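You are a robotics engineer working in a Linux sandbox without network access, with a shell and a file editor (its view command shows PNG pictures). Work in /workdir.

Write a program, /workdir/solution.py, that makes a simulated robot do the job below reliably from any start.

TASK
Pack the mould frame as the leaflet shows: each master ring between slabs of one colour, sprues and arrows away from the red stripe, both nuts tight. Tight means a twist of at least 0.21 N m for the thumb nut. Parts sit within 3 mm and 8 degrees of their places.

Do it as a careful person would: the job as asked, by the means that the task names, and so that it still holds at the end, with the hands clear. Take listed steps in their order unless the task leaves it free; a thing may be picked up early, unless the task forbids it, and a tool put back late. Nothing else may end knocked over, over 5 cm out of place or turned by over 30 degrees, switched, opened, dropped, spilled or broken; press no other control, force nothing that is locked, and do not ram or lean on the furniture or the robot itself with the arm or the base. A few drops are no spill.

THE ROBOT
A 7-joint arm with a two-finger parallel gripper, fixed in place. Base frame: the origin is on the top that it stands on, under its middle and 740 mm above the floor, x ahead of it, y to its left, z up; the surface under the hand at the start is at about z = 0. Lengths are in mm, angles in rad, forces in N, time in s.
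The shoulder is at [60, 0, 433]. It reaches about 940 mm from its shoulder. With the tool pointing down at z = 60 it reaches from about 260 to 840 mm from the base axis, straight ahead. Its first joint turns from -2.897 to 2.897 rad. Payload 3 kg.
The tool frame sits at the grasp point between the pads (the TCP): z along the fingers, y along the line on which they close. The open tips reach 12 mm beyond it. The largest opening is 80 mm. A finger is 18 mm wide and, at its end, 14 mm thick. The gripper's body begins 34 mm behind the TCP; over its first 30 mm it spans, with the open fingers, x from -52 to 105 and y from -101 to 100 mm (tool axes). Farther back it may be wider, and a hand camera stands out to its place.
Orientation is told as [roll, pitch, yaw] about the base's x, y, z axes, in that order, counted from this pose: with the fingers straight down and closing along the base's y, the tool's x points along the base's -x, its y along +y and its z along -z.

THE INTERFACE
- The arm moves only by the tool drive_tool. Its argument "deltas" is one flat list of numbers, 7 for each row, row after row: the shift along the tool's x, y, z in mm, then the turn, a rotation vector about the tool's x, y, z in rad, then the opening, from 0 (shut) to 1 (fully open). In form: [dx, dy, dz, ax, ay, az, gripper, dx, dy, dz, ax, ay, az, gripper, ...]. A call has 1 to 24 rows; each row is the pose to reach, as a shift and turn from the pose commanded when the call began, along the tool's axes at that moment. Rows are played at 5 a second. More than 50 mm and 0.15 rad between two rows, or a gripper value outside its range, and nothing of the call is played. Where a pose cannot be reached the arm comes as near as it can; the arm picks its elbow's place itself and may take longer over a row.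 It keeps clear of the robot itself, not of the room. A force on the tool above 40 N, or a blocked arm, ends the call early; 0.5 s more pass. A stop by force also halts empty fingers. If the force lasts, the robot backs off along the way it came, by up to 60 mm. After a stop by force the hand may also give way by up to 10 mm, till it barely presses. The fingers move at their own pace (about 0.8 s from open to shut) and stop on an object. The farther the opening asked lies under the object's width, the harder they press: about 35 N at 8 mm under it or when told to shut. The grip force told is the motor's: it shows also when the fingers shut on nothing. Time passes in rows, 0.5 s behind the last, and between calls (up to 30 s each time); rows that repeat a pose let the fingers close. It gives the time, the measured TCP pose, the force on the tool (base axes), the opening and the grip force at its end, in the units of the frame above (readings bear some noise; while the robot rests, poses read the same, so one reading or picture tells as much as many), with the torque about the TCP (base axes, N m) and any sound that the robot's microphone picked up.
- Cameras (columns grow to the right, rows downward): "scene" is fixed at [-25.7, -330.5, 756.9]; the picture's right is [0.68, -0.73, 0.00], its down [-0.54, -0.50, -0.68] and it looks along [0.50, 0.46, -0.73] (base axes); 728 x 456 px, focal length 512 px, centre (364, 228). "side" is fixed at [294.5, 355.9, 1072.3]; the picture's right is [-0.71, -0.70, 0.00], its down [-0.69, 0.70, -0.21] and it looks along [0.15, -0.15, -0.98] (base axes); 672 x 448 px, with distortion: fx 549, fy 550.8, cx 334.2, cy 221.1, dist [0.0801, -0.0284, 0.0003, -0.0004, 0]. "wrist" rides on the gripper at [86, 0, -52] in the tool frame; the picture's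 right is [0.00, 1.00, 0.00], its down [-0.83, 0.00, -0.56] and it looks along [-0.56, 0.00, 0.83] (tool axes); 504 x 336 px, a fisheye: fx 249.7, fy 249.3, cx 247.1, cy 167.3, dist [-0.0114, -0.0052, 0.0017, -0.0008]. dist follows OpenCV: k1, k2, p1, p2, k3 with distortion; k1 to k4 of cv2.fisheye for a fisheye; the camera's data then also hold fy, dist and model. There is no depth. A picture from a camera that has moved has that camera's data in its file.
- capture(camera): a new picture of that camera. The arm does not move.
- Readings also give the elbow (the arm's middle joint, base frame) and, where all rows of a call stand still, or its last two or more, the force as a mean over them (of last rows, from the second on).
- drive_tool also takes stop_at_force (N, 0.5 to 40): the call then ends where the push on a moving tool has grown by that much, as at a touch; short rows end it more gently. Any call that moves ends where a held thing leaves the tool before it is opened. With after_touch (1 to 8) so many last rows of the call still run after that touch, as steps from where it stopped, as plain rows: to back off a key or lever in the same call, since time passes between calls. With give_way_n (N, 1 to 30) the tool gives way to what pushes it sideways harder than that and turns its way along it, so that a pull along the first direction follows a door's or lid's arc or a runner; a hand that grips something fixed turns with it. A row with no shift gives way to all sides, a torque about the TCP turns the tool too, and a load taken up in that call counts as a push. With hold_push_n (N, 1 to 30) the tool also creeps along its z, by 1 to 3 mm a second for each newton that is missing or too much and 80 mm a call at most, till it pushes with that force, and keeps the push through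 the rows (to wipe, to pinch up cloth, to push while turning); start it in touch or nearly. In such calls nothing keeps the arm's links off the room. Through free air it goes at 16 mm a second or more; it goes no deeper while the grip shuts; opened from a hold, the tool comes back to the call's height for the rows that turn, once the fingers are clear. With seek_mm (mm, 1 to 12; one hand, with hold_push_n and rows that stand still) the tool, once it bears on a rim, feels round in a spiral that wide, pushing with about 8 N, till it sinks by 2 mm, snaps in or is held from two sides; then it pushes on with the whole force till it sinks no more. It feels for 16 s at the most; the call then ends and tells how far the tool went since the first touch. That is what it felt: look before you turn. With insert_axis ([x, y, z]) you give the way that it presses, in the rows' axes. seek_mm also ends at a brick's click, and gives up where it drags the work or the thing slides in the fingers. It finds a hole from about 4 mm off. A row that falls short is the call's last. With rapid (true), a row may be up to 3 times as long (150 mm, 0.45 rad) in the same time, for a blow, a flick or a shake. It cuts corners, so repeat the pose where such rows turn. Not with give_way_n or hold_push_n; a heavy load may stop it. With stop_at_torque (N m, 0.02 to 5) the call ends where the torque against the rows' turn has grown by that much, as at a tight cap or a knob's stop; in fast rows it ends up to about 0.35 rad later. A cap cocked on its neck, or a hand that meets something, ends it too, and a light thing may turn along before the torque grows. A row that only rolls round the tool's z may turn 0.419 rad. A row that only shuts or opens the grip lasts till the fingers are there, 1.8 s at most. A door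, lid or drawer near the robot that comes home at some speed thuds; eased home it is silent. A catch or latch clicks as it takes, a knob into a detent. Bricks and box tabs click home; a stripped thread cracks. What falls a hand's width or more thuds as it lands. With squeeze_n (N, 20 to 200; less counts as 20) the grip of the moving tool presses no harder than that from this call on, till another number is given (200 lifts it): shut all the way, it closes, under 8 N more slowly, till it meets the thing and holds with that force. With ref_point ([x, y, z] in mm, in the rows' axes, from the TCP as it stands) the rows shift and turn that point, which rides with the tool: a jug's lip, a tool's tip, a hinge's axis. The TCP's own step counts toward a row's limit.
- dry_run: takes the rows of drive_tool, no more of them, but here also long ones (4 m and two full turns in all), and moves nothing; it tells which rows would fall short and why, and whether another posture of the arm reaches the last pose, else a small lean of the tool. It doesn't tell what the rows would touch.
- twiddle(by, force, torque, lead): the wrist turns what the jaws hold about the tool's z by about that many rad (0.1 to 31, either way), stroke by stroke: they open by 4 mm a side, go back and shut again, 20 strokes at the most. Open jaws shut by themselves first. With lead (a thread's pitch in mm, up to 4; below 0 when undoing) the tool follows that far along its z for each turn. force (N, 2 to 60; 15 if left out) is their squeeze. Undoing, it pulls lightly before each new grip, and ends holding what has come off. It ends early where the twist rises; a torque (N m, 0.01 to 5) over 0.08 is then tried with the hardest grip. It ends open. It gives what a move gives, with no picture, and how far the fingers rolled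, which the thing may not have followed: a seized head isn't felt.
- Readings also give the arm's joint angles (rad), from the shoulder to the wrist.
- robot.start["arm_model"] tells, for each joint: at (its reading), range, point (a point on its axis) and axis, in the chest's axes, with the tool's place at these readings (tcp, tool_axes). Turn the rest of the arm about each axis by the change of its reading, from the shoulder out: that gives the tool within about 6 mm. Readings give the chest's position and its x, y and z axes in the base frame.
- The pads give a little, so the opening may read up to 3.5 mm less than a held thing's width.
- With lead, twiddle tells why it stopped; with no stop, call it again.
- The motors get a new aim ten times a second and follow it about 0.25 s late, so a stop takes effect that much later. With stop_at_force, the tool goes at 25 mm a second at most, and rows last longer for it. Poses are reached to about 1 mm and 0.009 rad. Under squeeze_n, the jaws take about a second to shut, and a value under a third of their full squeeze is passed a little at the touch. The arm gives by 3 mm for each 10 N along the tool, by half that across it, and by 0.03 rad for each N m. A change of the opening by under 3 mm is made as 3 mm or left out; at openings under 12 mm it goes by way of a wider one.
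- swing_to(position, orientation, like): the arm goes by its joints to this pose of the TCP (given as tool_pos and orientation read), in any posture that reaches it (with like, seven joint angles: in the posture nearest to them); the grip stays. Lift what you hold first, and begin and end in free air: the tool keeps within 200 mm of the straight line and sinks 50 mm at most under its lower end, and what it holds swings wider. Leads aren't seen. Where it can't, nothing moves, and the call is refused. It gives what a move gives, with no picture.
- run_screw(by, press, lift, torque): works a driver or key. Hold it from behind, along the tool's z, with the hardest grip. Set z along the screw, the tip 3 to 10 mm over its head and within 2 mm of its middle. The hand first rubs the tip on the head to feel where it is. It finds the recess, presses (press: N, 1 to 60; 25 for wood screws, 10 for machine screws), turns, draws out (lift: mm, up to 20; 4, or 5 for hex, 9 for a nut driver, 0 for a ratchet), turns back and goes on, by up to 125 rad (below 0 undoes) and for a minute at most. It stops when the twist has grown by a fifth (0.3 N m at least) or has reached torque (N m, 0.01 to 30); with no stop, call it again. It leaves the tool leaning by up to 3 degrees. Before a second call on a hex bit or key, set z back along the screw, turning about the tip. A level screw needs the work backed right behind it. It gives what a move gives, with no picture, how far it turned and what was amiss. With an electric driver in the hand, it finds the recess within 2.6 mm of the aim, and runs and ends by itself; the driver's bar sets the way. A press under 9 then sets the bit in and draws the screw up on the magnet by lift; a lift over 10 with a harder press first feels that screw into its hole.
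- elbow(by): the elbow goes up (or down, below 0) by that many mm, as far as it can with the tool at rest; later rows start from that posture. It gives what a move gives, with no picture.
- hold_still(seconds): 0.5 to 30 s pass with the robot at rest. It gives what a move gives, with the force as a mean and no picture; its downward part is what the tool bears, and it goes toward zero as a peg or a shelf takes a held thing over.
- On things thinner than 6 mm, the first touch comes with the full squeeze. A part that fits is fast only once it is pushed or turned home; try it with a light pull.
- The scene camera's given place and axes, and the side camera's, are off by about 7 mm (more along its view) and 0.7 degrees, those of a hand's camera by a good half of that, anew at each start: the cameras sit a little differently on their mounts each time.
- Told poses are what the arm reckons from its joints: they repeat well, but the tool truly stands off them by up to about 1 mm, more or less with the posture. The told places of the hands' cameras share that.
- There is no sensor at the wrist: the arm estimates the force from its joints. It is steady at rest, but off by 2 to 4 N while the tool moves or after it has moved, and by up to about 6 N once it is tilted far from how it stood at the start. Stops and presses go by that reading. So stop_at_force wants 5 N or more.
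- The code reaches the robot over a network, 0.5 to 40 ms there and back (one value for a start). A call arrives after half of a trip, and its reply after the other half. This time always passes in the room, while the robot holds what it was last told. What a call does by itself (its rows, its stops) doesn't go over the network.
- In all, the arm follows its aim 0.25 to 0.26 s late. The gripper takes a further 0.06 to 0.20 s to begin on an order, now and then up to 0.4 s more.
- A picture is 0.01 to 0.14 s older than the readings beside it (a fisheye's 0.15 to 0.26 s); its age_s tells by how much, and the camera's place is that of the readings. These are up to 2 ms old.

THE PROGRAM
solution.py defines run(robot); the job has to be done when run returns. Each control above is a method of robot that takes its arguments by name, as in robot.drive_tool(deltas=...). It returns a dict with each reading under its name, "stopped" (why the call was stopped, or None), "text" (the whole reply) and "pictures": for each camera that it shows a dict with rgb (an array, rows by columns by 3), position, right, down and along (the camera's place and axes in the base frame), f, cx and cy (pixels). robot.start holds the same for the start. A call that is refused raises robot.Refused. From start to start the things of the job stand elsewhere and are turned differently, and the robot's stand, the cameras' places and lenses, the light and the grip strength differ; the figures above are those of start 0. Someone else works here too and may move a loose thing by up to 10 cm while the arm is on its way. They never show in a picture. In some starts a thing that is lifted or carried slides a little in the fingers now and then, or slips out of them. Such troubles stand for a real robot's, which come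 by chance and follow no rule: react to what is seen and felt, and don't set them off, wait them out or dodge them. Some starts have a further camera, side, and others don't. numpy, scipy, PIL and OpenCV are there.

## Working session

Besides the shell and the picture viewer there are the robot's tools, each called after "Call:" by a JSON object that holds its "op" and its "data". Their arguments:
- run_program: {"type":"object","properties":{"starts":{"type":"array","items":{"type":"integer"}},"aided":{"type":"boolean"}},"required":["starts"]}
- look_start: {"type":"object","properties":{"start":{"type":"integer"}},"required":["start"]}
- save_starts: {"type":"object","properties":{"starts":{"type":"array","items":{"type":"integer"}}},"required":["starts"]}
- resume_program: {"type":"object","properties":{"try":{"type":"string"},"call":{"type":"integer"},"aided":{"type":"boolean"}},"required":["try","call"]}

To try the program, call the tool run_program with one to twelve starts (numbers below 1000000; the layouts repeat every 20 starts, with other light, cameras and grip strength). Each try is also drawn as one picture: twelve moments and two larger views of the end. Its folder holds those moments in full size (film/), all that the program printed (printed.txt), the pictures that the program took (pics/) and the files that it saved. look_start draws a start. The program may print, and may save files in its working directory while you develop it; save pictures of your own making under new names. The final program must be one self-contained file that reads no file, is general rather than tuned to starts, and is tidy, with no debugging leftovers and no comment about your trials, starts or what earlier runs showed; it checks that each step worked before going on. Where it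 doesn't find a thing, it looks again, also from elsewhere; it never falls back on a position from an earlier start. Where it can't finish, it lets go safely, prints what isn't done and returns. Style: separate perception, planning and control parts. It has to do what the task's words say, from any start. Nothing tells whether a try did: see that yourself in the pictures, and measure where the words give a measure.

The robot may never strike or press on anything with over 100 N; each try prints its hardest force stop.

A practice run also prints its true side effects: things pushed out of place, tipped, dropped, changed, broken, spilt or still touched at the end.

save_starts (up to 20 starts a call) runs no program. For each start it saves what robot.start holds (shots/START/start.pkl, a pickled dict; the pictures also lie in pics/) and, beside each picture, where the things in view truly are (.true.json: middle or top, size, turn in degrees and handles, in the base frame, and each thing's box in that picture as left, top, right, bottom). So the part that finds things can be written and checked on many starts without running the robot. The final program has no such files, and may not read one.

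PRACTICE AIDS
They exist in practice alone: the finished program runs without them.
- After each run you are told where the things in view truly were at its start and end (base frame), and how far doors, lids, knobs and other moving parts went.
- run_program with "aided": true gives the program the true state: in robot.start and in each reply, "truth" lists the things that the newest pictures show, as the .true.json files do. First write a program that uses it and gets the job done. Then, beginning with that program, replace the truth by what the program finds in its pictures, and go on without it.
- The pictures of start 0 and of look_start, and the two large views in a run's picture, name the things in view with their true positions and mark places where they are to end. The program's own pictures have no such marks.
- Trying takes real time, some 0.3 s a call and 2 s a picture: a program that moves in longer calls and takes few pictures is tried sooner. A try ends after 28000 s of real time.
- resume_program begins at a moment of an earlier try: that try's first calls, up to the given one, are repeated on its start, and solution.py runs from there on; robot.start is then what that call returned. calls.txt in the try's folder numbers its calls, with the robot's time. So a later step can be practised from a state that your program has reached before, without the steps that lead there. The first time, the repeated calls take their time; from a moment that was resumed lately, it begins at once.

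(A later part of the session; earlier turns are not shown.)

Call:
{"op": "run_program", "data": {"starts": [100,101,102,103,104,105,106,107,108,109,110,111]}}

```text
start 100: the program ran to its end; ended at 1059 s after 770 calls; force stops 0; side effects: none; picture: runs/039_start100/film.png
truly, at the start (base frame, mm): guide pin middle [744.0, 278.0, 23.0], turned 43.0 degrees; guide pin middle [700.0, 237.0, 23.0], turned 43.0 degrees; window frame middle [235.0, 15.0, 6.0], turned -135.0 degrees; window frame middle [333.0, -85.0, 6.0], turned -129.0 degrees; pink rubber bed middle [508.0, 389.0, 6.0], turned -99.0 degrees; pink rubber cover middle [682.0, 325.0, 6.0], turned -137.0 degrees; master ring middle [441.0, 310.0, 5.0], turned 104.0 degrees; orange rubber bed middle [631.0, 390.0, 6.0], turned -138.0 degrees; orange rubber cover middle [749.0, 405.0, 6.0], turned -162.0 degrees; master ring middle [414.0, 234.0, 5.0], turned 135.0 degrees; blue rubber bed middle [539.0, 505.0, 6.0], turned -168.0 degrees; blue rubber cover middle [623.0, 258.0, 6.0], turned -133.0 degrees; master ring middle [364.0, 172.0, 5.0], turned 105.0 degrees; press plate middle [592.0, 69.0, 14.0], turned -133.0 degrees; thumb nut middle [482.0, -88.0, 8.0], turned 61.0 degrees; thumb nut middle [409.0, -151.0, 8.0], turned 82.0 degrees
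truly, at the end (base frame, mm): guide pin middle [450.0, 65.0, 24.0], turned 36.0 degrees; guide pin middle [545.0, 241.0, 24.0], turned 55.0 degrees; window frame middle [497.0, 153.0, 32.0], turned -135.0 degrees; window frame middle [498.0, 153.0, 20.0], turned -135.0 degrees; pink rubber bed middle [538.0, 194.0, 20.0], turned -135.0 degrees; pink rubber cover middle [538.0, 194.0, 32.0], turned -135.0 degrees; master ring middle [541.0, 191.0, 26.0], turned -135.0 degrees; orange rubber bed middle [497.0, 153.0, 20.0], turned -135.0 degrees; orange rubber cover middle [497.0, 153.0, 32.0], turned -135.0 degrees; master ring middle [500.0, 150.0, 26.0], turned -135.0 degrees; blue rubber bed middle [457.0, 112.0, 20.0], turned -135.0 degrees; blue rubber cover middle [456.0, 112.0, 32.0], turned -135.0 degrees; press plate middle [497.0, 153.0, 52.0], turned -135.0 degrees; thumb nut middle [430.0, 85.0, 52.0], turned -83.0 degrees; thumb nut middle [566.0, 221.0, 52.0], turned -50.0 degrees; frame base plate middle [498.0, 153.0, 29.0], turned -135.0 degrees
The mould frame is packed and both nuts are tight.

start 101: the program ran to its end; ended at 1196 s after 840 calls; force stops 0; side effects: none; picture: runs/039_start101/film.png
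truly, at the start (base frame, mm): guide pin middle [739.0, 236.0, 23.0], turned 47.0 degrees; guide pin middle [699.0, 192.0, 23.0], turned 47.0 degrees; window frame middle [270.0, 17.0, 6.0], turned -137.0 degrees; window frame middle [342.0, -67.0, 6.0], turned -135.0 degrees; pink rubber bed middle [444.0, 356.0, 6.0], turned -151.0 degrees; pink rubber cover middle [696.0, 314.0, 6.0], turned -122.0 degrees; master ring middle [535.0, 316.0, 5.0], turned 132.0 degrees; orange rubber bed middle [551.0, 394.0, 6.0], turned -139.0 degrees; orange rubber cover middle [832.0, 290.0, 6.0], turned -172.0 degrees; master ring middle [393.0, 257.0, 5.0], turned 117.0 degrees; blue rubber bed middle [758.0, 364.0, 6.0], turned -106.0 degrees; blue rubber cover middle [631.0, 254.0, 6.0], turned -133.0 degrees; master ring middle [359.0, 164.0, 5.0], turned 110.0 degrees; press plate middle [577.0, 57.0, 14.0], turned -139.0 degrees; thumb nut middle [458.0, -74.0, 8.0], turned 54.0 degrees; thumb nut middle [435.0, -169.0, 8.0], turned 47.0 degrees
truly, at the end (base frame, mm): guide pin middle [450.0, 65.0, 24.0], turned 35.0 degrees; guide pin middle [545.0, 241.0, 24.0], turned 69.0 degrees; window frame middle [498.0, 153.0, 32.0], turned -135.0 degrees; window frame middle [497.0, 152.0, 20.0], turned -135.0 degrees; pink rubber bed middle [539.0, 194.0, 20.0], turned -135.0 degrees; pink rubber cover middle [539.0, 194.0, 32.0], turned -135.0 degrees; master ring middle [460.0, 109.0, 26.0], turned -135.0 degrees; orange rubber bed middle [498.0, 153.0, 20.0], turned -135.0 degrees; orange rubber cover middle [498.0, 153.0, 32.0], turned -135.0 degrees; master ring middle [542.0, 191.0, 26.0], turned -135.0 degrees; blue rubber bed middle [457.0, 112.0, 20.0],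 turned -135.0 degrees; blue rubber cover middle [457.0, 112.0, 32.0], turned -135.0 degrees; master ring middle [501.0, 150.0, 26.0], turned -135.0 degrees; press plate middle [498.0, 153.0, 52.0], turned -135.0 degrees; thumb nut middle [566.0, 221.0, 52.0], turned -73.0 degrees; thumb nut middle [430.0, 85.0, 52.0], turned -139.0 degrees
orange bed: the orange bed is gone from its place
orange cover: stopped in row 11: the held thing left the tool; the commanded pose is now the measured one
orange cover: the fingers are empty
press plate: stopped in row 2: the held thing left the tool; the commanded pose is now the measured one
press plate: the fingers are empty
The mould frame is packed and both nuts are tight.

start 102: the program ran to its end; ended at 1023 s after 762 calls; force stops 0; side effects: none; picture: runs/039_start102/film.png
truly, at the start (base frame, mm): guide pin middle [793.0, 184.0, 23.0], turned 42.0 degrees; guide pin middle [749.0, 144.0, 23.0], turned 42.0 degrees; window frame middle [253.0, 6.0, 6.0], turned -153.0 degrees; window frame middle [375.0, -112.0, 6.0], turned -138.0 degrees; pink rubber bed middle [546.0, 346.0, 6.0], turned -101.0 degrees; pink rubber cover middle [716.0, 278.0, 6.0], turned -132.0 degrees; master ring middle [496.0, 279.0, 5.0], turned 106.0 degrees; orange rubber bed middle [589.0, 428.0, 6.0], turned -168.0 degrees; orange rubber cover middle [785.0, 319.0, 6.0], turned -158.0 degrees; master ring middle [458.0, 195.0, 5.0], turned 119.0 degrees; blue rubber bed middle [666.0, 357.0, 6.0], turned -135.0 degrees; blue rubber cover middle [665.0, 233.0, 6.0], turned -134.0 degrees; master ring middle [420.0, 134.0, 5.0], turned 125.0 degrees; press plate middle [601.0, 22.0, 14.0], turned -135.0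 degrees; thumb nut middle [515.0, -107.0, 8.0], turned 36.0 degrees; thumb nut middle [423.0, -188.0, 8.0], turned 31.0 degrees
truly, at the end (base frame, mm): guide pin middle [486.0, 29.0, 24.0], turned 35.0 degrees; guide pin middle [580.0, 206.0, 24.0], turned 55.0 degrees; window frame middle [533.0, 118.0, 32.0], turned -135.0 degrees; window frame middle [533.0, 118.0, 20.0], turned -135.0 degrees; pink rubber bed middle [574.0, 159.0, 20.0], turned -135.0 degrees; pink rubber cover middle [574.0, 159.0, 32.0], turned -135.0 degrees; master ring middle [536.0, 115.0, 26.0], turned -134.0 degrees; orange rubber bed middle [533.0, 118.0, 20.0], turned -135.0 degrees; orange rubber cover middle [533.0, 118.0, 32.0], turned -135.0 degrees; master ring middle [577.0, 155.0, 26.0], turned -136.0 degrees; blue rubber bed middle [492.0, 76.0, 20.0], turned -135.0 degrees; blue rubber cover middle [492.0, 77.0, 32.0], turned -135.0 degrees; master ring middle [495.0, 73.0, 26.0], turned -135.0 degrees; press plate middle [533.0, 117.0, 52.0], turned -135.0 degrees; thumb nut middle [465.0, 49.0, 52.0], turned -118.0 degrees; thumb nut middle [601.0, 185.0, 52.0], turned -109.0 degrees
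The mould frame is packed and both nuts are tight.

start 103: the program ran to its end; ended at 1078 s after 764 calls; force stops 0; side effects: none; picture: runs/039_start103/film.png
truly, at the start (base frame, mm): guide pin middle [744.0, -361.0, 23.0], turned 26.0 degrees; guide pin middle [690.0, -388.0, 23.0], turned 26.0 degrees; window frame middle [212.0, -175.0, 6.0], turned 180.0 degrees; window frame middle [167.0, -295.0, 6.0], turned -177.0 degrees; pink rubber bed middle [634.0, -155.0, 6.0], turned 165.0 degrees; pink rubber cover middle [709.0, -242.0, 6.0], turned -180.0 degrees; master ring middle [451.0, -79.0, 5.0], turned 72.0 degrees; orange rubber bed middle [582.0, -27.0, 6.0], turned 172.0 degrees; orange rubber cover middle [815.0, -280.0, 6.0], turned 165.0 degrees; master ring middle [486.0, -145.0, 5.0], turned 54.0 degrees; blue rubber bed middle [754.0, -72.0, 6.0], turned -159.0 degrees; blue rubber cover middle [642.0, -243.0, 6.0], turned -170.0 degrees; master ring middle [402.0, -138.0, 5.0], turned 94.0 degrees; press plate middle [460.0, -370.0, 14.0], turned 175.0 degrees; thumb nut middle [307.0, -384.0, 8.0], turned 2.0 degrees; thumb nut middle [192.0, -408.0, 8.0], turned -16.0 degrees
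truly, at the end (base frame, mm): guide pin middle [364.0, -273.0, 24.0], turned -25.0 degrees; guide pin middle [556.0, -215.0, 24.0], turned 54.0 degrees; window frame middle [461.0, -244.0, 32.0], turned 180.0 degrees; window frame middle [461.0, -244.0, 20.0], turned 180.0 degrees; pink rubber bed middle [519.0, -244.0, 20.0], turned 180.0 degrees; pink rubber cover middle [519.0, -244.0, 32.0], turned 180.0 degrees; master ring middle [519.0, -249.0, 26.0], turned -180.0 degrees; orange rubber bed middle [461.0, -244.0, 20.0], turned 180.0 degrees; orange rubber cover middle [460.0, -244.0, 32.0], turned -180.0 degrees; master ring middle [461.0, -248.0, 26.0], turned -180.0 degrees; blue rubber bed middle [403.0, -244.0, 20.0], turned -180.0 degrees; blue rubber cover middle [403.0, -244.0, 32.0], turned 180.0 degrees; master ring middle [403.0, -248.0, 26.0], turned -180.0 degrees; press plate middle [461.0, -244.0, 52.0], turned 180.0 degrees; thumb nut middle [556.0, -244.0, 52.0], turned -129.0 degrees; thumb nut middle [364.0, -244.0, 52.0], turned -174.0 degrees
thumb nut: stopped in row 2: the held thing left the tool; the commanded pose is now the measured one
The mould frame is packed and both nuts are tight.

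start 104: the program ran to its end; ended at 1054 s after 762 calls; force stops 0; side effects: none; picture: runs/039_start104/film.png
truly, at the start (base frame, mm): guide pin middle [820.0, 219.0, 23.0], turned 53.0 degrees; guide pin middle [784.0, 172.0, 23.0], turned 53.0 degrees; window frame middle [236.0, 11.0, 6.0], turned -129.0 degrees; window frame middle [369.0, -121.0, 6.0], turned -138.0 degrees; pink rubber bed middle [476.0, 302.0, 6.0], turned -121.0 degrees; pink rubber cover middle [744.0, 273.0, 6.0], turned -143.0 degrees; master ring middle [428.0, 250.0, 5.0], turned 127.0 degrees; orange rubber bed middle [562.0, 378.0, 6.0], turned -121.0 degrees; orange rubber cover middle [797.0, 336.0, 6.0], turned -164.0 degrees; master ring middle [463.0, 215.0, 5.0], turned 140.0 degrees; blue rubber bed middle [646.0, 460.0, 6.0], turned -169.0 degrees; blue rubber cover middle [696.0, 217.0, 6.0], turned -133.0 degrees; master ring middle [366.0, 121.0, 5.0], turned 158.0 degrees; press plate middle [612.0, 17.0, 14.0], turned -131.0 degrees; thumb nut middle [514.0, -133.0, 8.0], turned 58.0 degrees; thumb nut middle [415.0, -190.0, 8.0], turned 58.0 degrees
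truly, at the end (base frame, mm): guide pin middle [485.0, 29.0, 24.0], turned -10.0 degrees; guide pin middle [580.0, 206.0, 24.0], turned 69.0 degrees; window frame middle [533.0, 118.0, 32.0], turned -135.0 degrees; window frame middle [533.0, 118.0, 20.0], turned -135.0 degrees; pink rubber cover middle [574.0, 159.0, 32.0], turned -135.0 degrees; orange rubber bed middle [533.0, 118.0, 20.0], turned -135.0 degrees; orange rubber cover middle [533.0, 118.0, 32.0], turned -135.0 degrees; blue rubber bed middle [492.0, 77.0, 20.0], turned -135.0 degrees; blue rubber cover middle [492.0, 77.0, 32.0], turned -135.0 degrees; press plate middle [533.0, 118.0, 52.0], turned -135.0 degrees; thumb nut middle [465.0, 50.0, 52.0], turned -90.0 degrees; thumb nut middle [601.0, 185.0, 52.0], turned -33.0 degrees; frame base plate middle [533.0, 117.0, 29.0], turned -135.0 degrees; mould frame leaflet middle [741.0, -90.0, 133.0], turned -135.0 degrees; pin block middle [802.0, 195.0, 7.0], turned -127.0 degrees; plain band pattern middle [191.0, -173.0, 25.0], turned -128.0 degrees
The mould frame is packed and both nuts are tight.

start 105: the program ran to its end; ended at 1048 s after 765 calls; force stops 0; side effects: none; picture: runs/039_start105/film.png
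truly, at the start (base frame, mm): guide pin middle [722.0, -333.0, 23.0], turned 25.0 degrees; guide pin middle [667.0, -359.0, 23.0], turned 25.0 degrees; window frame middle [317.0, -66.0, 6.0], turned -179.0 degrees; window frame middle [182.0, -242.0, 6.0], turned 151.0 degrees; pink rubber bed middle [612.0, -118.0, 6.0], turned 168.0 degrees; pink rubber cover middle [706.0, -239.0, 6.0], turned -174.0 degrees; master ring middle [530.0, -129.0, 5.0], turned 86.0 degrees; orange rubber bed middle [728.0, -92.0, 6.0], turned 167.0 degrees; orange rubber cover middle [837.0, -271.0, 6.0], turned 157.0 degrees; master ring middle [455.0, -152.0, 5.0], turned 95.0 degrees; blue rubber bed middle [815.0, -140.0, 6.0], turned -161.0 degrees; blue rubber cover middle [640.0, -251.0, 6.0], turned -178.0 degrees; master ring middle [374.0, -155.0, 5.0], turned 87.0 degrees; press plate middle [460.0, -374.0, 14.0], turned 180.0 degrees; thumb nut middle [271.0, -369.0, 8.0], turned 1.0 degrees; thumb nut middle [193.0, -429.0, 8.0], turned 12.0 degrees
truly, at the end (base frame, mm): guide pin middle [364.0, -273.0, 24.0], turned 5.0 degrees; guide pin middle [556.0, -215.0, 24.0], turned 25.0 degrees; window frame middle [459.0, -243.0, 20.0], turned -180.0 degrees; window frame middle [460.0, -243.0, 32.0], turned -180.0 degrees; pink rubber bed middle [518.0, -243.0, 20.0], turned 180.0 degrees; pink rubber cover middle [518.0, -243.0, 32.0], turned 180.0 degrees; master ring middle [460.0, -248.0, 26.0], turned 180.0 degrees; orange rubber bed middle [460.0, -244.0, 20.0], turned -180.0 degrees; orange rubber cover middle [460.0, -243.0, 32.0], turned -180.0 degrees; master ring middle [518.0, -248.0, 26.0], turned 180.0 degrees; blue rubber bed middle [401.0, -243.0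, 20.0], turned -180.0 degrees; blue rubber cover middle [402.0, -244.0, 32.0], turned 180.0 degrees; master ring middle [401.0, -248.0, 26.0], turned 180.0 degrees; press plate middle [461.0, -243.0, 52.0], turned -180.0 degrees; thumb nut middle [556.0, -244.0, 52.0], turned -138.0 degrees; thumb nut middle [364.0, -244.0, 52.0], turned 176.0 degrees
window frame: the window frame is gone from its place
The mould frame is packed and both nuts are tight.

start 106: the program ran to its end; ended at 1151 s after 820 calls; force stops 0; side effects: none; picture: runs/039_start106/film.png
truly, at the start (base frame, mm): guide pin middle [749.0, 205.0, 23.0], turned 30.0 degrees; guide pin middle [697.0, 175.0, 23.0], turned 30.0 degrees; window frame middle [237.0, 25.0, 6.0], turned -131.0 degrees; window frame middle [344.0, -82.0, 6.0], turned -140.0 degrees; pink rubber bed middle [398.0, 372.0, 6.0], turned -133.0 degrees; pink rubber cover middle [770.0, 294.0, 6.0], turned -96.0 degrees; master ring middle [460.0, 323.0, 5.0], turned 126.0 degrees; orange rubber bed middle [526.0, 370.0, 6.0], turned -146.0 degrees; orange rubber cover middle [787.0, 405.0, 6.0], turned -154.0 degrees; master ring middle [438.0, 223.0, 5.0], turned 118.0 degrees; blue rubber bed middle [590.0, 480.0, 6.0], turned -145.0 degrees; blue rubber cover middle [625.0, 277.0, 6.0], turned -120.0 degrees; master ring middle [352.0, 168.0, 5.0], turned 166.0 degrees; press plate middle [583.0, 55.0, 14.0], turned -136.0 degrees; thumb nut middle [495.0, -83.0, 8.0], turned 50.0 degrees; thumb nut middle [431.0, -172.0, 8.0], turned 43.0 degrees
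truly, at the end (base frame, mm): guide pin middle [450.0, 64.0, 24.0], turned 16.0 degrees; guide pin middle [545.0, 241.0, 24.0], turned 40.0 degrees; window frame middle [498.0, 153.0, 32.0], turned -135.0 degrees; window frame middle [498.0, 153.0, 20.0], turned -135.0 degrees; pink rubber bed middle [539.0, 194.0, 20.0], turned -135.0 degrees; pink rubber cover middle [539.0, 195.0, 32.0], turned -135.0 degrees; master ring middle [501.0, 150.0, 26.0], turned -135.0 degrees; orange rubber bed middle [498.0, 153.0, 20.0], turned -135.0 degrees; orange rubber cover middle [498.0, 153.0, 32.0], turned -135.0 degrees; master ring middle [460.0, 109.0, 26.0], turned -135.0 degrees; blue rubber bed middle [457.0, 112.0, 20.0], turned -135.0 degrees; blue rubber cover middle [456.0, 113.0, 32.0], turned -135.0 degrees; master ring middle [542.0, 191.0, 26.0], turned -135.0 degrees; press plate middle [498.0, 154.0, 52.0], turned -135.0 degrees; thumb nut middle [430.0, 85.0, 52.0], turned -97.0 degrees; thumb nut middle [565.0, 221.0, 52.0], turned -135.0 degrees
guide pin: stopped in row 5: the held thing left the tool; the commanded pose is now the measured one
window frame: stopped in row 9: the held thing left the tool; the commanded pose is now the measured one
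window frame: the fingers are empty
The mould frame is packed and both nuts are tight.

start 107: the program ran to its end; ended at 1048 s after 751 calls; force stops 0; side effects: none; picture: runs/039_start107/film.png
truly, at the start (base frame, mm): guide pin middle [708.0, -396.0, 23.0], turned -28.0 degrees; guide pin middle [655.0, -368.0, 23.0], turned -28.0 degrees; window frame middle [278.0, -33.0, 6.0], turned 176.0 degrees; window frame middle [174.0, -247.0, 6.0], turned 164.0 degrees; pink rubber bed middle [612.0, -85.0, 6.0], turned -177.0 degrees; pink rubber cover middle [720.0, -263.0, 6.0], turned 177.0 degrees; master ring middle [531.0, -97.0, 5.0], turned 94.0 degrees; orange rubber bed middle [710.0, -165.0, 6.0], turned -163.0 degrees; orange rubber cover middle [825.0, -272.0, 6.0], turned 161.0 degrees; master ring middle [459.0, -122.0, 5.0], turned 60.0 degrees; blue rubber bed middle [808.0, -53.0, 6.0], turned 142.0 degrees; blue rubber cover middle [646.0, -258.0, 6.0], turned 178.0 degrees; master ring middle [376.0, -140.0, 5.0], turned 84.0 degrees; press plate middle [480.0, -374.0, 14.0], turned 176.0 degrees; thumb nut middle [299.0, -390.0, 8.0], turned -2.0 degrees; thumb nut middle [177.0, -387.0, 8.0], turned -14.0 degrees
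truly, at the end (base frame, mm): guide pin middle [364.0, -273.0, 24.0], turned -40.0 degrees; guide pin middle [556.0, -215.0, 24.0], turned -20.0 degrees; window frame middle [460.0, -244.0, 32.0], turned 180.0 degrees; window frame middle [460.0, -244.0, 20.0], turned 180.0 degrees; pink rubber bed middle [519.0, -244.0, 20.0], turned 180.0 degrees; pink rubber cover middle [519.0, -243.0, 32.0], turned -180.0 degrees; master ring middle [460.0, -248.0, 26.0], turned 180.0 degrees; orange rubber bed middle [460.0, -244.0, 20.0], turned 180.0 degrees; orange rubber cover middle [460.0, -244.0, 32.0], turned 180.0 degrees; master ring middle [519.0, -248.0, 26.0], turned 180.0 degrees; blue rubber bed middle [403.0, -244.0, 20.0], turned 180.0 degrees; blue rubber cover middle [402.0, -243.0, 32.0], turned -180.0 degrees; master ring middle [403.0, -248.0, 26.0], turned 180.0 degrees; press plate middle [461.0, -244.0, 52.0], turned 180.0 degrees; thumb nut middle [556.0, -244.0, 52.0], turned -137.0 degrees; thumb nut middle [364.0, -244.0, 52.0], turned -162.0 degrees
The mould frame is packed and both nuts are tight.

start 108: the program ran to its end; ended at 1166 s after 822 calls; force stops 0; side effects: none; picture: runs/039_start108/film.png
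truly, at the start (base frame, mm): guide pin middle [358.0, 749.0, 23.0], turned 88.0 degrees; guide pin middle [355.0, 689.0, 23.0], turned 88.0 degrees; window frame middle [54.0, 315.0, 6.0], turned -90.0 degrees; window frame middle [275.0, 192.0, 6.0], turned -80.0 degrees; pink rubber bed middle [91.0, 626.0, 6.0], turned -60.0 degrees; pink rubber cover middle [279.0, 706.0, 6.0], turned -96.0 degrees; master ring middle [75.0, 506.0, 5.0], turned 146.0 degrees; orange rubber bed middle [121.0, 714.0, 6.0], turned -93.0 degrees; orange rubber cover middle [274.0, 787.0, 6.0], turned -124.0 degrees; master ring middle [155.0, 468.0, 5.0], turned -171.0 degrees; blue rubber bed middle [120.0, 813.0, 6.0], turned -105.0 degrees; blue rubber cover middle [265.0, 628.0, 6.0], turned -87.0 degrees; master ring middle [128.0, 364.0, 5.0], turned -176.0 degrees; press plate middle [364.0, 442.0, 14.0], turned -87.0 degrees; thumb nut middle [371.0, 294.0, 8.0], turned 89.0 degrees; thumb nut middle [388.0, 240.0, 8.0], turned 77.0 degrees
truly, at the end (base frame, mm): guide pin middle [272.0, 364.0, 24.0], turned 20.0 degrees; guide pin middle [214.0, 556.0, 24.0], turned 100.0 degrees; window frame middle [243.0, 460.0, 32.0], turned -90.0 degrees; window frame middle [244.0, 460.0, 20.0], turned -90.0 degrees; pink rubber bed middle [243.0, 518.0, 20.0], turned -90.0 degrees; pink rubber cover middle [243.0, 518.0, 32.0], turned -90.0 degrees; master ring middle [248.0, 518.0, 26.0], turned -90.0 degrees; orange rubber bed middle [244.0, 460.0, 20.0], turned -90.0 degrees; orange rubber cover middle [243.0, 460.0, 32.0], turned -90.0 degrees; master ring middle [248.0, 460.0, 26.0], turned -90.0 degrees; blue rubber bed middle [243.0, 402.0, 20.0], turned -90.0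 degrees; blue rubber cover middle [243.0, 402.0, 32.0], turned -90.0 degrees; master ring middle [248.0, 402.0, 26.0], turned -90.0 degrees; press plate middle [244.0, 460.0, 52.0], turned -90.0 degrees; thumb nut middle [243.0, 556.0, 52.0], turned -31.0 degrees; thumb nut middle [244.0, 364.0, 52.0], turned -69.0 degrees
The mould frame is packed and both nuts are tight.

start 109: the program ran to its end; ended at 1041 s after 773 calls; force stops 0; side effects: none; picture: runs/039_start109/film.png
truly, at the start (base frame, mm): guide pin middle [762.0, 244.0, 23.0], turned 45.0 degrees; guide pin middle [719.0, 201.0, 23.0], turned 45.0 degrees; window frame middle [233.0, 71.0, 6.0], turned -134.0 degrees; window frame middle [315.0, -54.0, 6.0], turned -138.0 degrees; pink rubber bed middle [465.0, 392.0, 6.0], turned -103.0 degrees; pink rubber cover middle [676.0, 334.0, 6.0], turned -154.0 degrees; master ring middle [414.0, 301.0, 5.0], turned 139.0 degrees; orange rubber bed middle [589.0, 444.0, 6.0], turned -141.0 degrees; orange rubber cover middle [781.0, 411.0, 6.0], turned -120.0 degrees; master ring middle [419.0, 227.0, 5.0], turned 156.0 degrees; blue rubber bed middle [653.0, 503.0, 6.0], turned -109.0 degrees; blue rubber cover middle [647.0, 263.0, 6.0], turned -134.0 degrees; master ring middle [339.0, 188.0, 5.0], turned 129.0 degrees; press plate middle [583.0, 44.0, 14.0], turned -135.0 degrees; thumb nut middle [473.0, -74.0, 8.0], turned 58.0 degrees; thumb nut middle [413.0, -145.0, 8.0], turned 64.0 degrees
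truly, at the end (base frame, mm): guide pin middle [451.0, 65.0, 24.0], turned 35.0 degrees; guide pin middle [545.0, 242.0, 24.0], turned 55.0 degrees; window frame middle [498.0, 153.0, 32.0], turned -135.0 degrees; window frame middle [498.0, 153.0, 20.0], turned -135.0 degrees; pink rubber bed middle [539.0, 195.0, 20.0], turned -135.0 degrees; pink rubber cover middle [539.0, 195.0, 32.0], turned -135.0 degrees; master ring middle [542.0, 191.0, 26.0], turned -135.0 degrees; orange rubber bed middle [498.0, 153.0, 20.0], turned -135.0 degrees; orange rubber cover middle [498.0, 154.0, 32.0], turned -135.0 degrees; master ring middle [461.0, 109.0, 26.0], turned -135.0 degrees; blue rubber bed middle [457.0, 112.0, 20.0], turned -135.0 degrees; blue rubber cover middle [457.0, 112.0, 32.0], turned -135.0 degrees; master ring middle [501.0, 150.0, 26.0], turned -134.0 degrees; press plate middle [498.0, 153.0, 52.0], turned -135.0 degrees; thumb nut middle [566.0, 221.0, 52.0], turned -69.0 degrees; thumb nut middle [430.0, 85.0, 52.0], turned -77.0 degrees
The mould frame is packed and both nuts are tight.

start 110: the program ran to its end; ended at 1086 s after 790 calls; force stops 0; side effects: none; picture: runs/039_start110/film.png
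truly, at the start (base frame, mm): guide pin middle [832.0, 217.0, 23.0], turned 19.0 degrees; guide pin middle [775.0, 197.0, 23.0], turned 19.0 degrees; window frame middle [273.0, 19.0, 6.0], turned -104.0 degrees; window frame middle [365.0, -132.0, 6.0], turned -130.0 degrees; pink rubber bed middle [542.0, 361.0, 6.0], turned -132.0 degrees; pink rubber cover middle [727.0, 298.0, 6.0], turned -129.0 degrees; master ring middle [500.0, 261.0, 5.0], turned 119.0 degrees; orange rubber bed middle [656.0, 349.0, 6.0], turned -155.0 degrees; orange rubber cover middle [837.0, 307.0, 6.0], turned -134.0 degrees; master ring middle [459.0, 176.0, 5.0], turned 138.0 degrees; blue rubber bed middle [772.0, 429.0, 6.0], turned -144.0 degrees; blue rubber cover middle [661.0, 240.0, 6.0], turned -129.0 degrees; master ring middle [382.0, 141.0, 5.0], turned 157.0 degrees; press plate middle [620.0, 25.0, 14.0], turned -137.0 degrees; thumb nut middle [517.0, -115.0, 8.0], turned 39.0 degrees; thumb nut middle [460.0, -185.0, 8.0], turned 82.0 degrees
truly, at the end (base frame, mm): guide pin middle [486.0, 29.0, 24.0], turned -40.0 degrees; guide pin middle [581.0, 205.0, 24.0], turned 25.0 degrees; window frame middle [534.0, 118.0, 32.0], turned -135.0 degrees; window frame middle [533.0, 118.0, 20.0], turned -135.0 degrees; pink rubber bed middle [575.0, 159.0, 20.0], turned -136.0 degrees; pink rubber cover middle [575.0, 159.0, 32.0], turned -135.0 degrees; master ring middle [537.0, 115.0, 26.0], turned -135.0 degrees; orange rubber bed middle [534.0, 118.0, 20.0], turned -135.0 degrees; orange rubber cover middle [534.0, 118.0, 32.0], turned -135.0 degrees; master ring middle [495.0, 74.0, 26.0], turned -135.0 degrees; blue rubber bed middle [493.0, 77.0, 20.0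], turned -135.0 degrees; blue rubber cover middle [492.0, 77.0, 32.0], turned -135.0 degrees; master ring middle [578.0, 156.0, 26.0], turned -134.0 degrees; press plate middle [534.0, 118.0, 52.0], turned -135.0 degrees; thumb nut middle [601.0, 185.0, 52.0], turned -100.0 degrees; thumb nut middle [465.0, 50.0, 52.0], turned -84.0 degrees
The mould frame is packed and both nuts are tight.

start 111: the program ran to its end; ended at 1037 s after 760 calls; force stops 0; side effects: none; picture: runs/039_start111/film.png
truly, at the start (base frame, mm): guide pin middle [780.0, 209.0, 23.0], turned 42.0 degrees; guide pin middle [735.0, 169.0, 23.0], turned 42.0 degrees; window frame middle [256.0, -1.0, 6.0], turned -116.0 degrees; window frame middle [366.0, -129.0, 6.0], turned -134.0 degrees; pink rubber bed middle [487.0, 350.0, 6.0], turned -117.0 degrees; pink rubber cover middle [733.0, 293.0, 6.0], turned -137.0 degrees; master ring middle [561.0, 283.0, 5.0], turned 125.0 degrees; orange rubber bed middle [547.0, 429.0, 6.0], turned -172.0 degrees; orange rubber cover middle [773.0, 356.0, 6.0], turned -112.0 degrees; master ring middle [487.0, 236.0, 5.0], turned 164.0 degrees; blue rubber bed middle [631.0, 480.0, 6.0], turned -106.0 degrees; blue rubber cover middle [681.0, 220.0, 6.0], turned -128.0 degrees; master ring middle [421.0, 204.0, 5.0], turned 110.0 degrees; press plate middle [640.0, 45.0, 14.0], turned -134.0 degrees; thumb nut middle [517.0, -131.0, 8.0], turned 52.0 degrees; thumb nut middle [469.0, -204.0, 8.0], turned 31.0 degrees
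truly, at the end (base frame, mm): guide pin middle [486.0, 29.0, 24.0], turned 36.0 degrees; guide pin middle [581.0, 206.0, 24.0], turned 55.0 degrees; window frame middle [533.0, 118.0, 32.0], turned -135.0 degrees; window frame middle [533.0, 118.0, 20.0], turned -135.0 degrees; pink rubber bed middle [575.0, 159.0, 20.0], turned -135.0 degrees; pink rubber cover middle [574.0, 159.0, 32.0], turned -135.0 degrees; master ring middle [495.0, 74.0, 26.0], turned -135.0 degrees; orange rubber bed middle [534.0, 117.0, 20.0], turned -135.0 degrees; orange rubber cover middle [533.0, 118.0, 32.0], turned -135.0 degrees; master ring middle [537.0, 115.0, 26.0], turned -134.0 degrees; blue rubber bed middle [493.0, 77.0, 20.0], turned -135.0 degrees; blue rubber cover middle [492.0, 77.0, 32.0], turned -135.0 degrees; master ring middle [578.0, 156.0, 26.0], turned -135.0 degrees; press plate middle [533.0, 118.0, 52.0], turned -135.0 degrees; thumb nut middle [465.0, 49.0, 52.0], turned -96.0 degrees; thumb nut middle [601.0, 185.0, 52.0], turned -152.0 degrees
The mould frame is packed and both nuts are tight.
```

```bash
cd /workdir; ls runs/039_start104/pics | tail -3; ls runs/039_start104/pics/*.png | wc -l; ls runs/039_start100/pics/*.png | wc -l; cat tmp/x_nut.py | head -30
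```

```text
706_wrist.png
814_wrist.json
814_wrist.png
105
105
def _screw(self, step):
    arm, stroke = self.arm, np.radians(300)
    stud = (self.mould.pose @ step.seat)[:3, 3]
    def nut():
        d = self.robot.capture(camera='wrist'); T = d['truth']; T = T['things'] if isinstance(T, dict) and 'things' in T else T
        return [(t['yaw'], t['foot_top_z'][0]) for t in T if 'nut' in t['name'] and np.hypot(*(np.array(t['centre'][:2]) - stud[:2])) < 10]
    yaw = self.reach.bearing(stud) + self.reach.roll_middle + stroke / 2
    spun = yaw - yaw_of(self.mould.pose @ step.seat @ inverse(self.load.pose))
    self.insert(step, step.seat @ pose(yaw=spun))
    arm.play([pose(*arm.aim[:2, 3], arm.aim[2, 3] - 1.8, yaw_of(arm.aim)) @ DOWN] * 2)
    self.load = None
    log('X start', np.degrees(yaw_of(arm.pose)), nut())
    arm.spin_down(6, stroke)
    log('X spun', nut())
    for rep in range(3):
        arm.roll(-stroke / 2); arm.grip(0.0); last = None; same = 0; done = 0
        while done < 290:
            st = 20 if same < 1 and rep < 2 else 3
            arm.play([arm.aim @ turn(z=np.radians(st))] * 2); done += st
            n = nut() if (st == 20 or done % 30 < 3) else None
            if st == 20: same += n == last; last = n
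            log('X', rep, done, step_of(inverse(arm.aim) @ arm.pose)[5] * 1e3, arm.torque[2], arm.width, n)
        arm.grip(38.0); arm.play([raised(arm.aim, -1 * (rep == 0))]); arm.roll(-stroke / 2)
    arm.roll(-stroke / 2)
    for k in range(40):
        arm.play([arm.aim @ turn(z=np.radians(3))] * 2); log('X free', k * 3 + 3, step_of(inverse(arm.aim) @ arm.pose)[5] * 1e3, arm.torque[2], arm.width, None)
    arm.grip(0.0); arm.roll(np.radians(170)); log('X fast', nut()); arm.grip(38.0)
Job.screw_on = _screw
```

View /workdir/runs/039_start104/film.png

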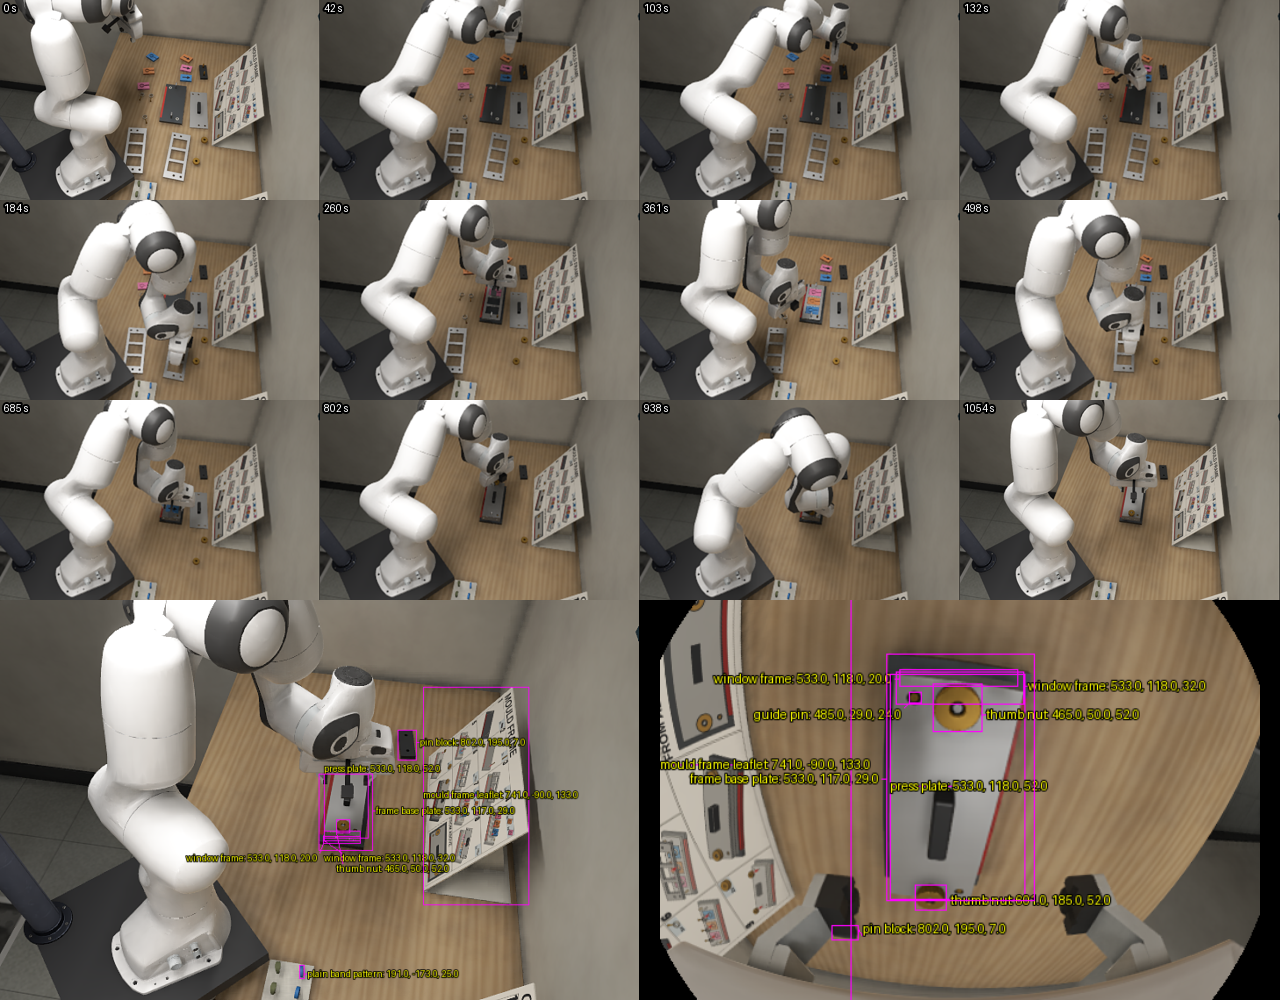

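```bash
cd /workdir && python3 - <<'EOF'
import glob,cv2,numpy as np
rows=[]
for k in (100,104):
    F=sorted(glob.glob(f'runs/039_start{k}/pics/*_wrist.png'))
    sel=F[len(F)*60//100:len(F)*60//100+24:3]
    ims=[cv2.putText(cv2.imread(f),f'{k} '+f.split('/')[-1][:3],(5,20),0,.6,(255,255,255),2) for f in sel]
    rows+=[np.hstack(ims[:4]),np.hstack(ims[4:8])]
cv2.imwrite('tmp/b.png',np.vstack(rows))
EOF
```

```text
(no output)
```

View /workdir/tmp/b.png

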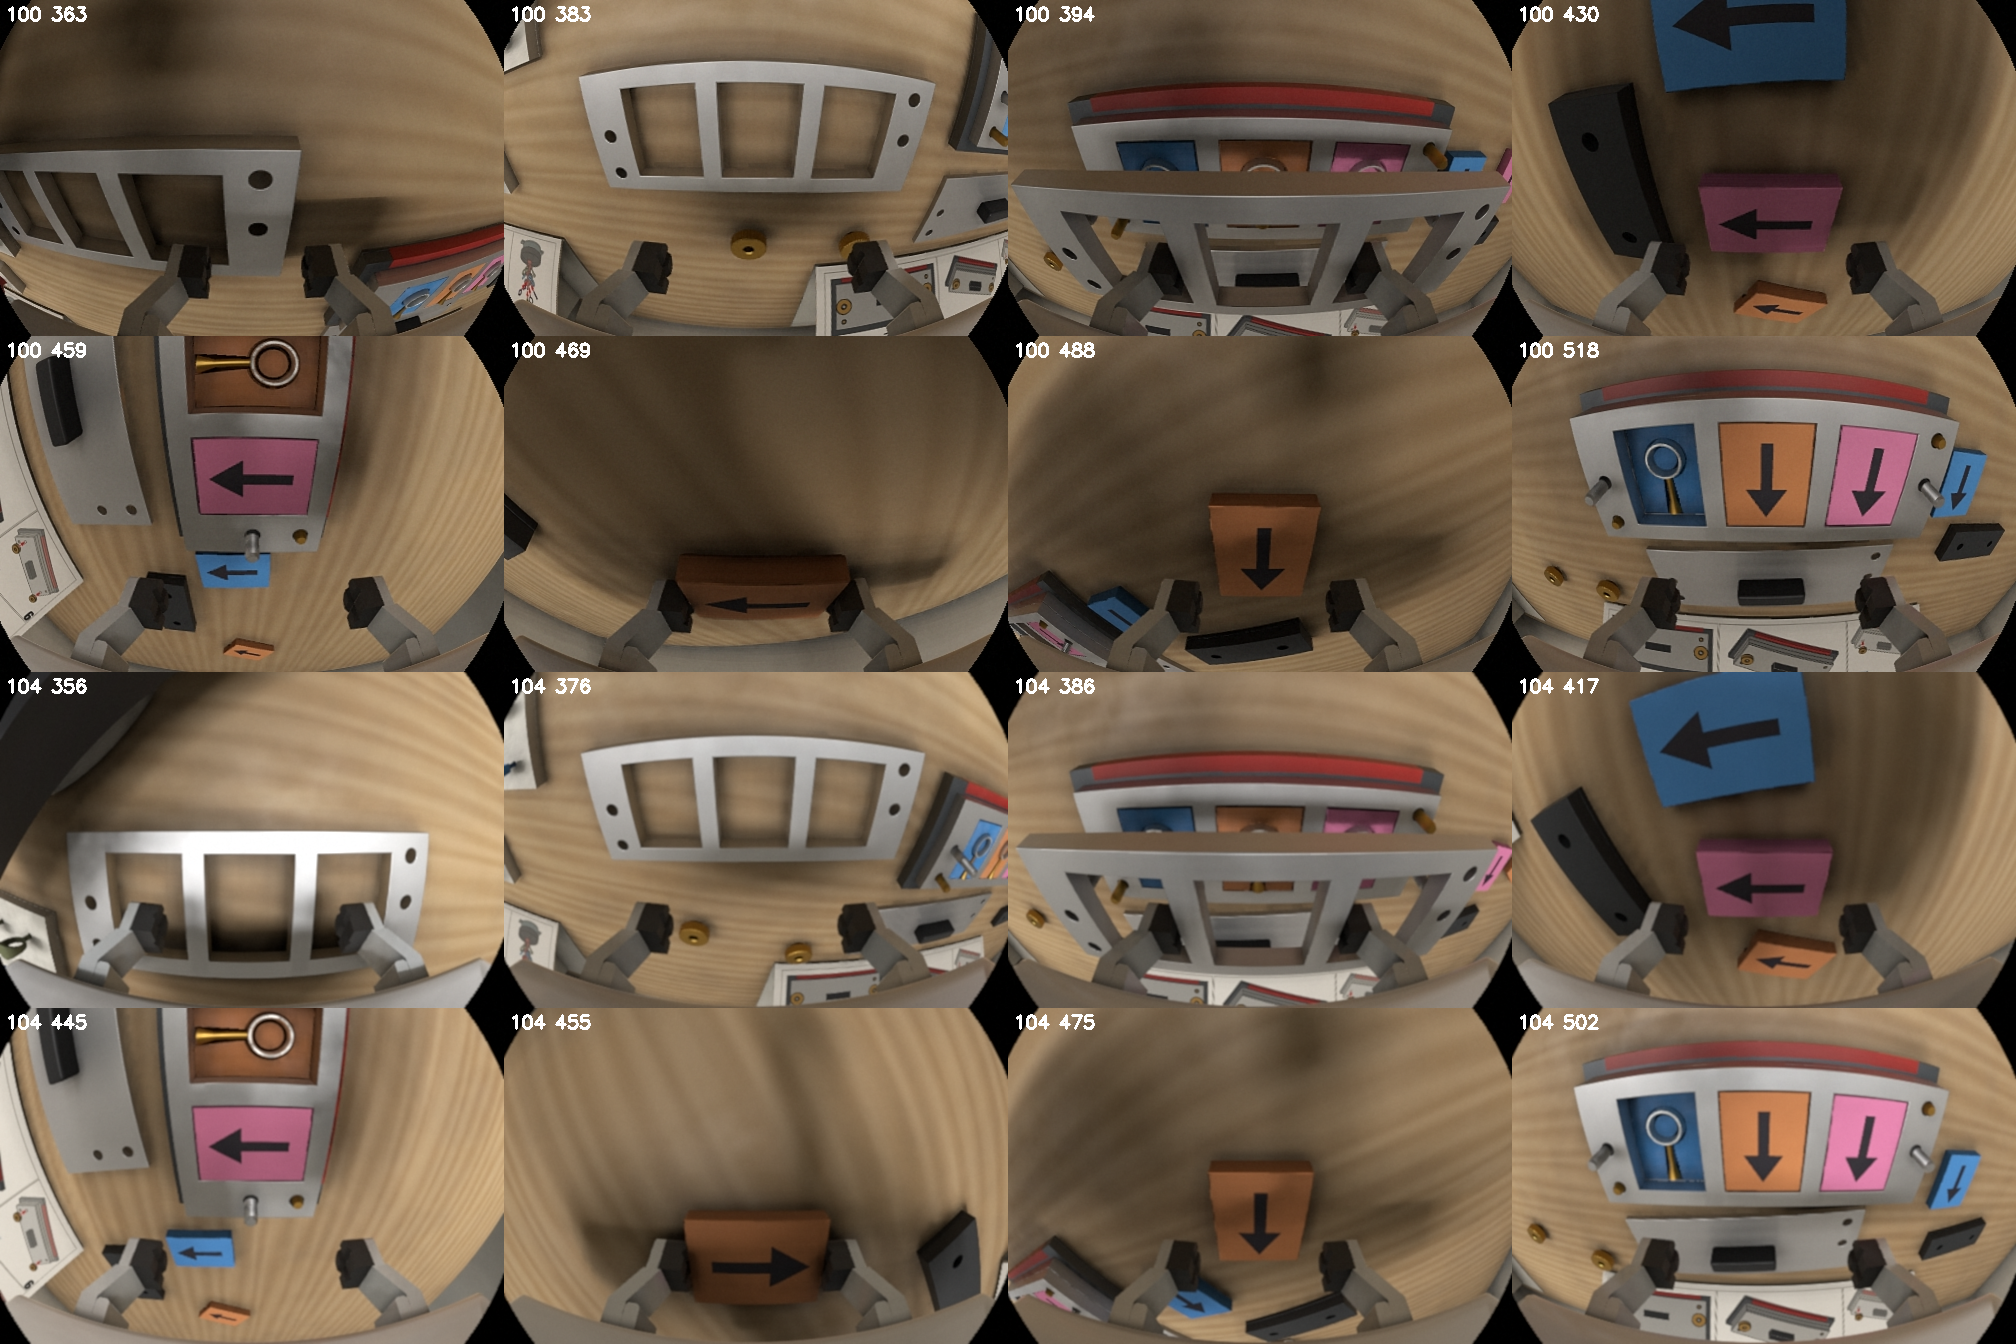

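```bash
cd /workdir && cmp solution.py tmp/final_1.py && echo same
```

```text
same
```

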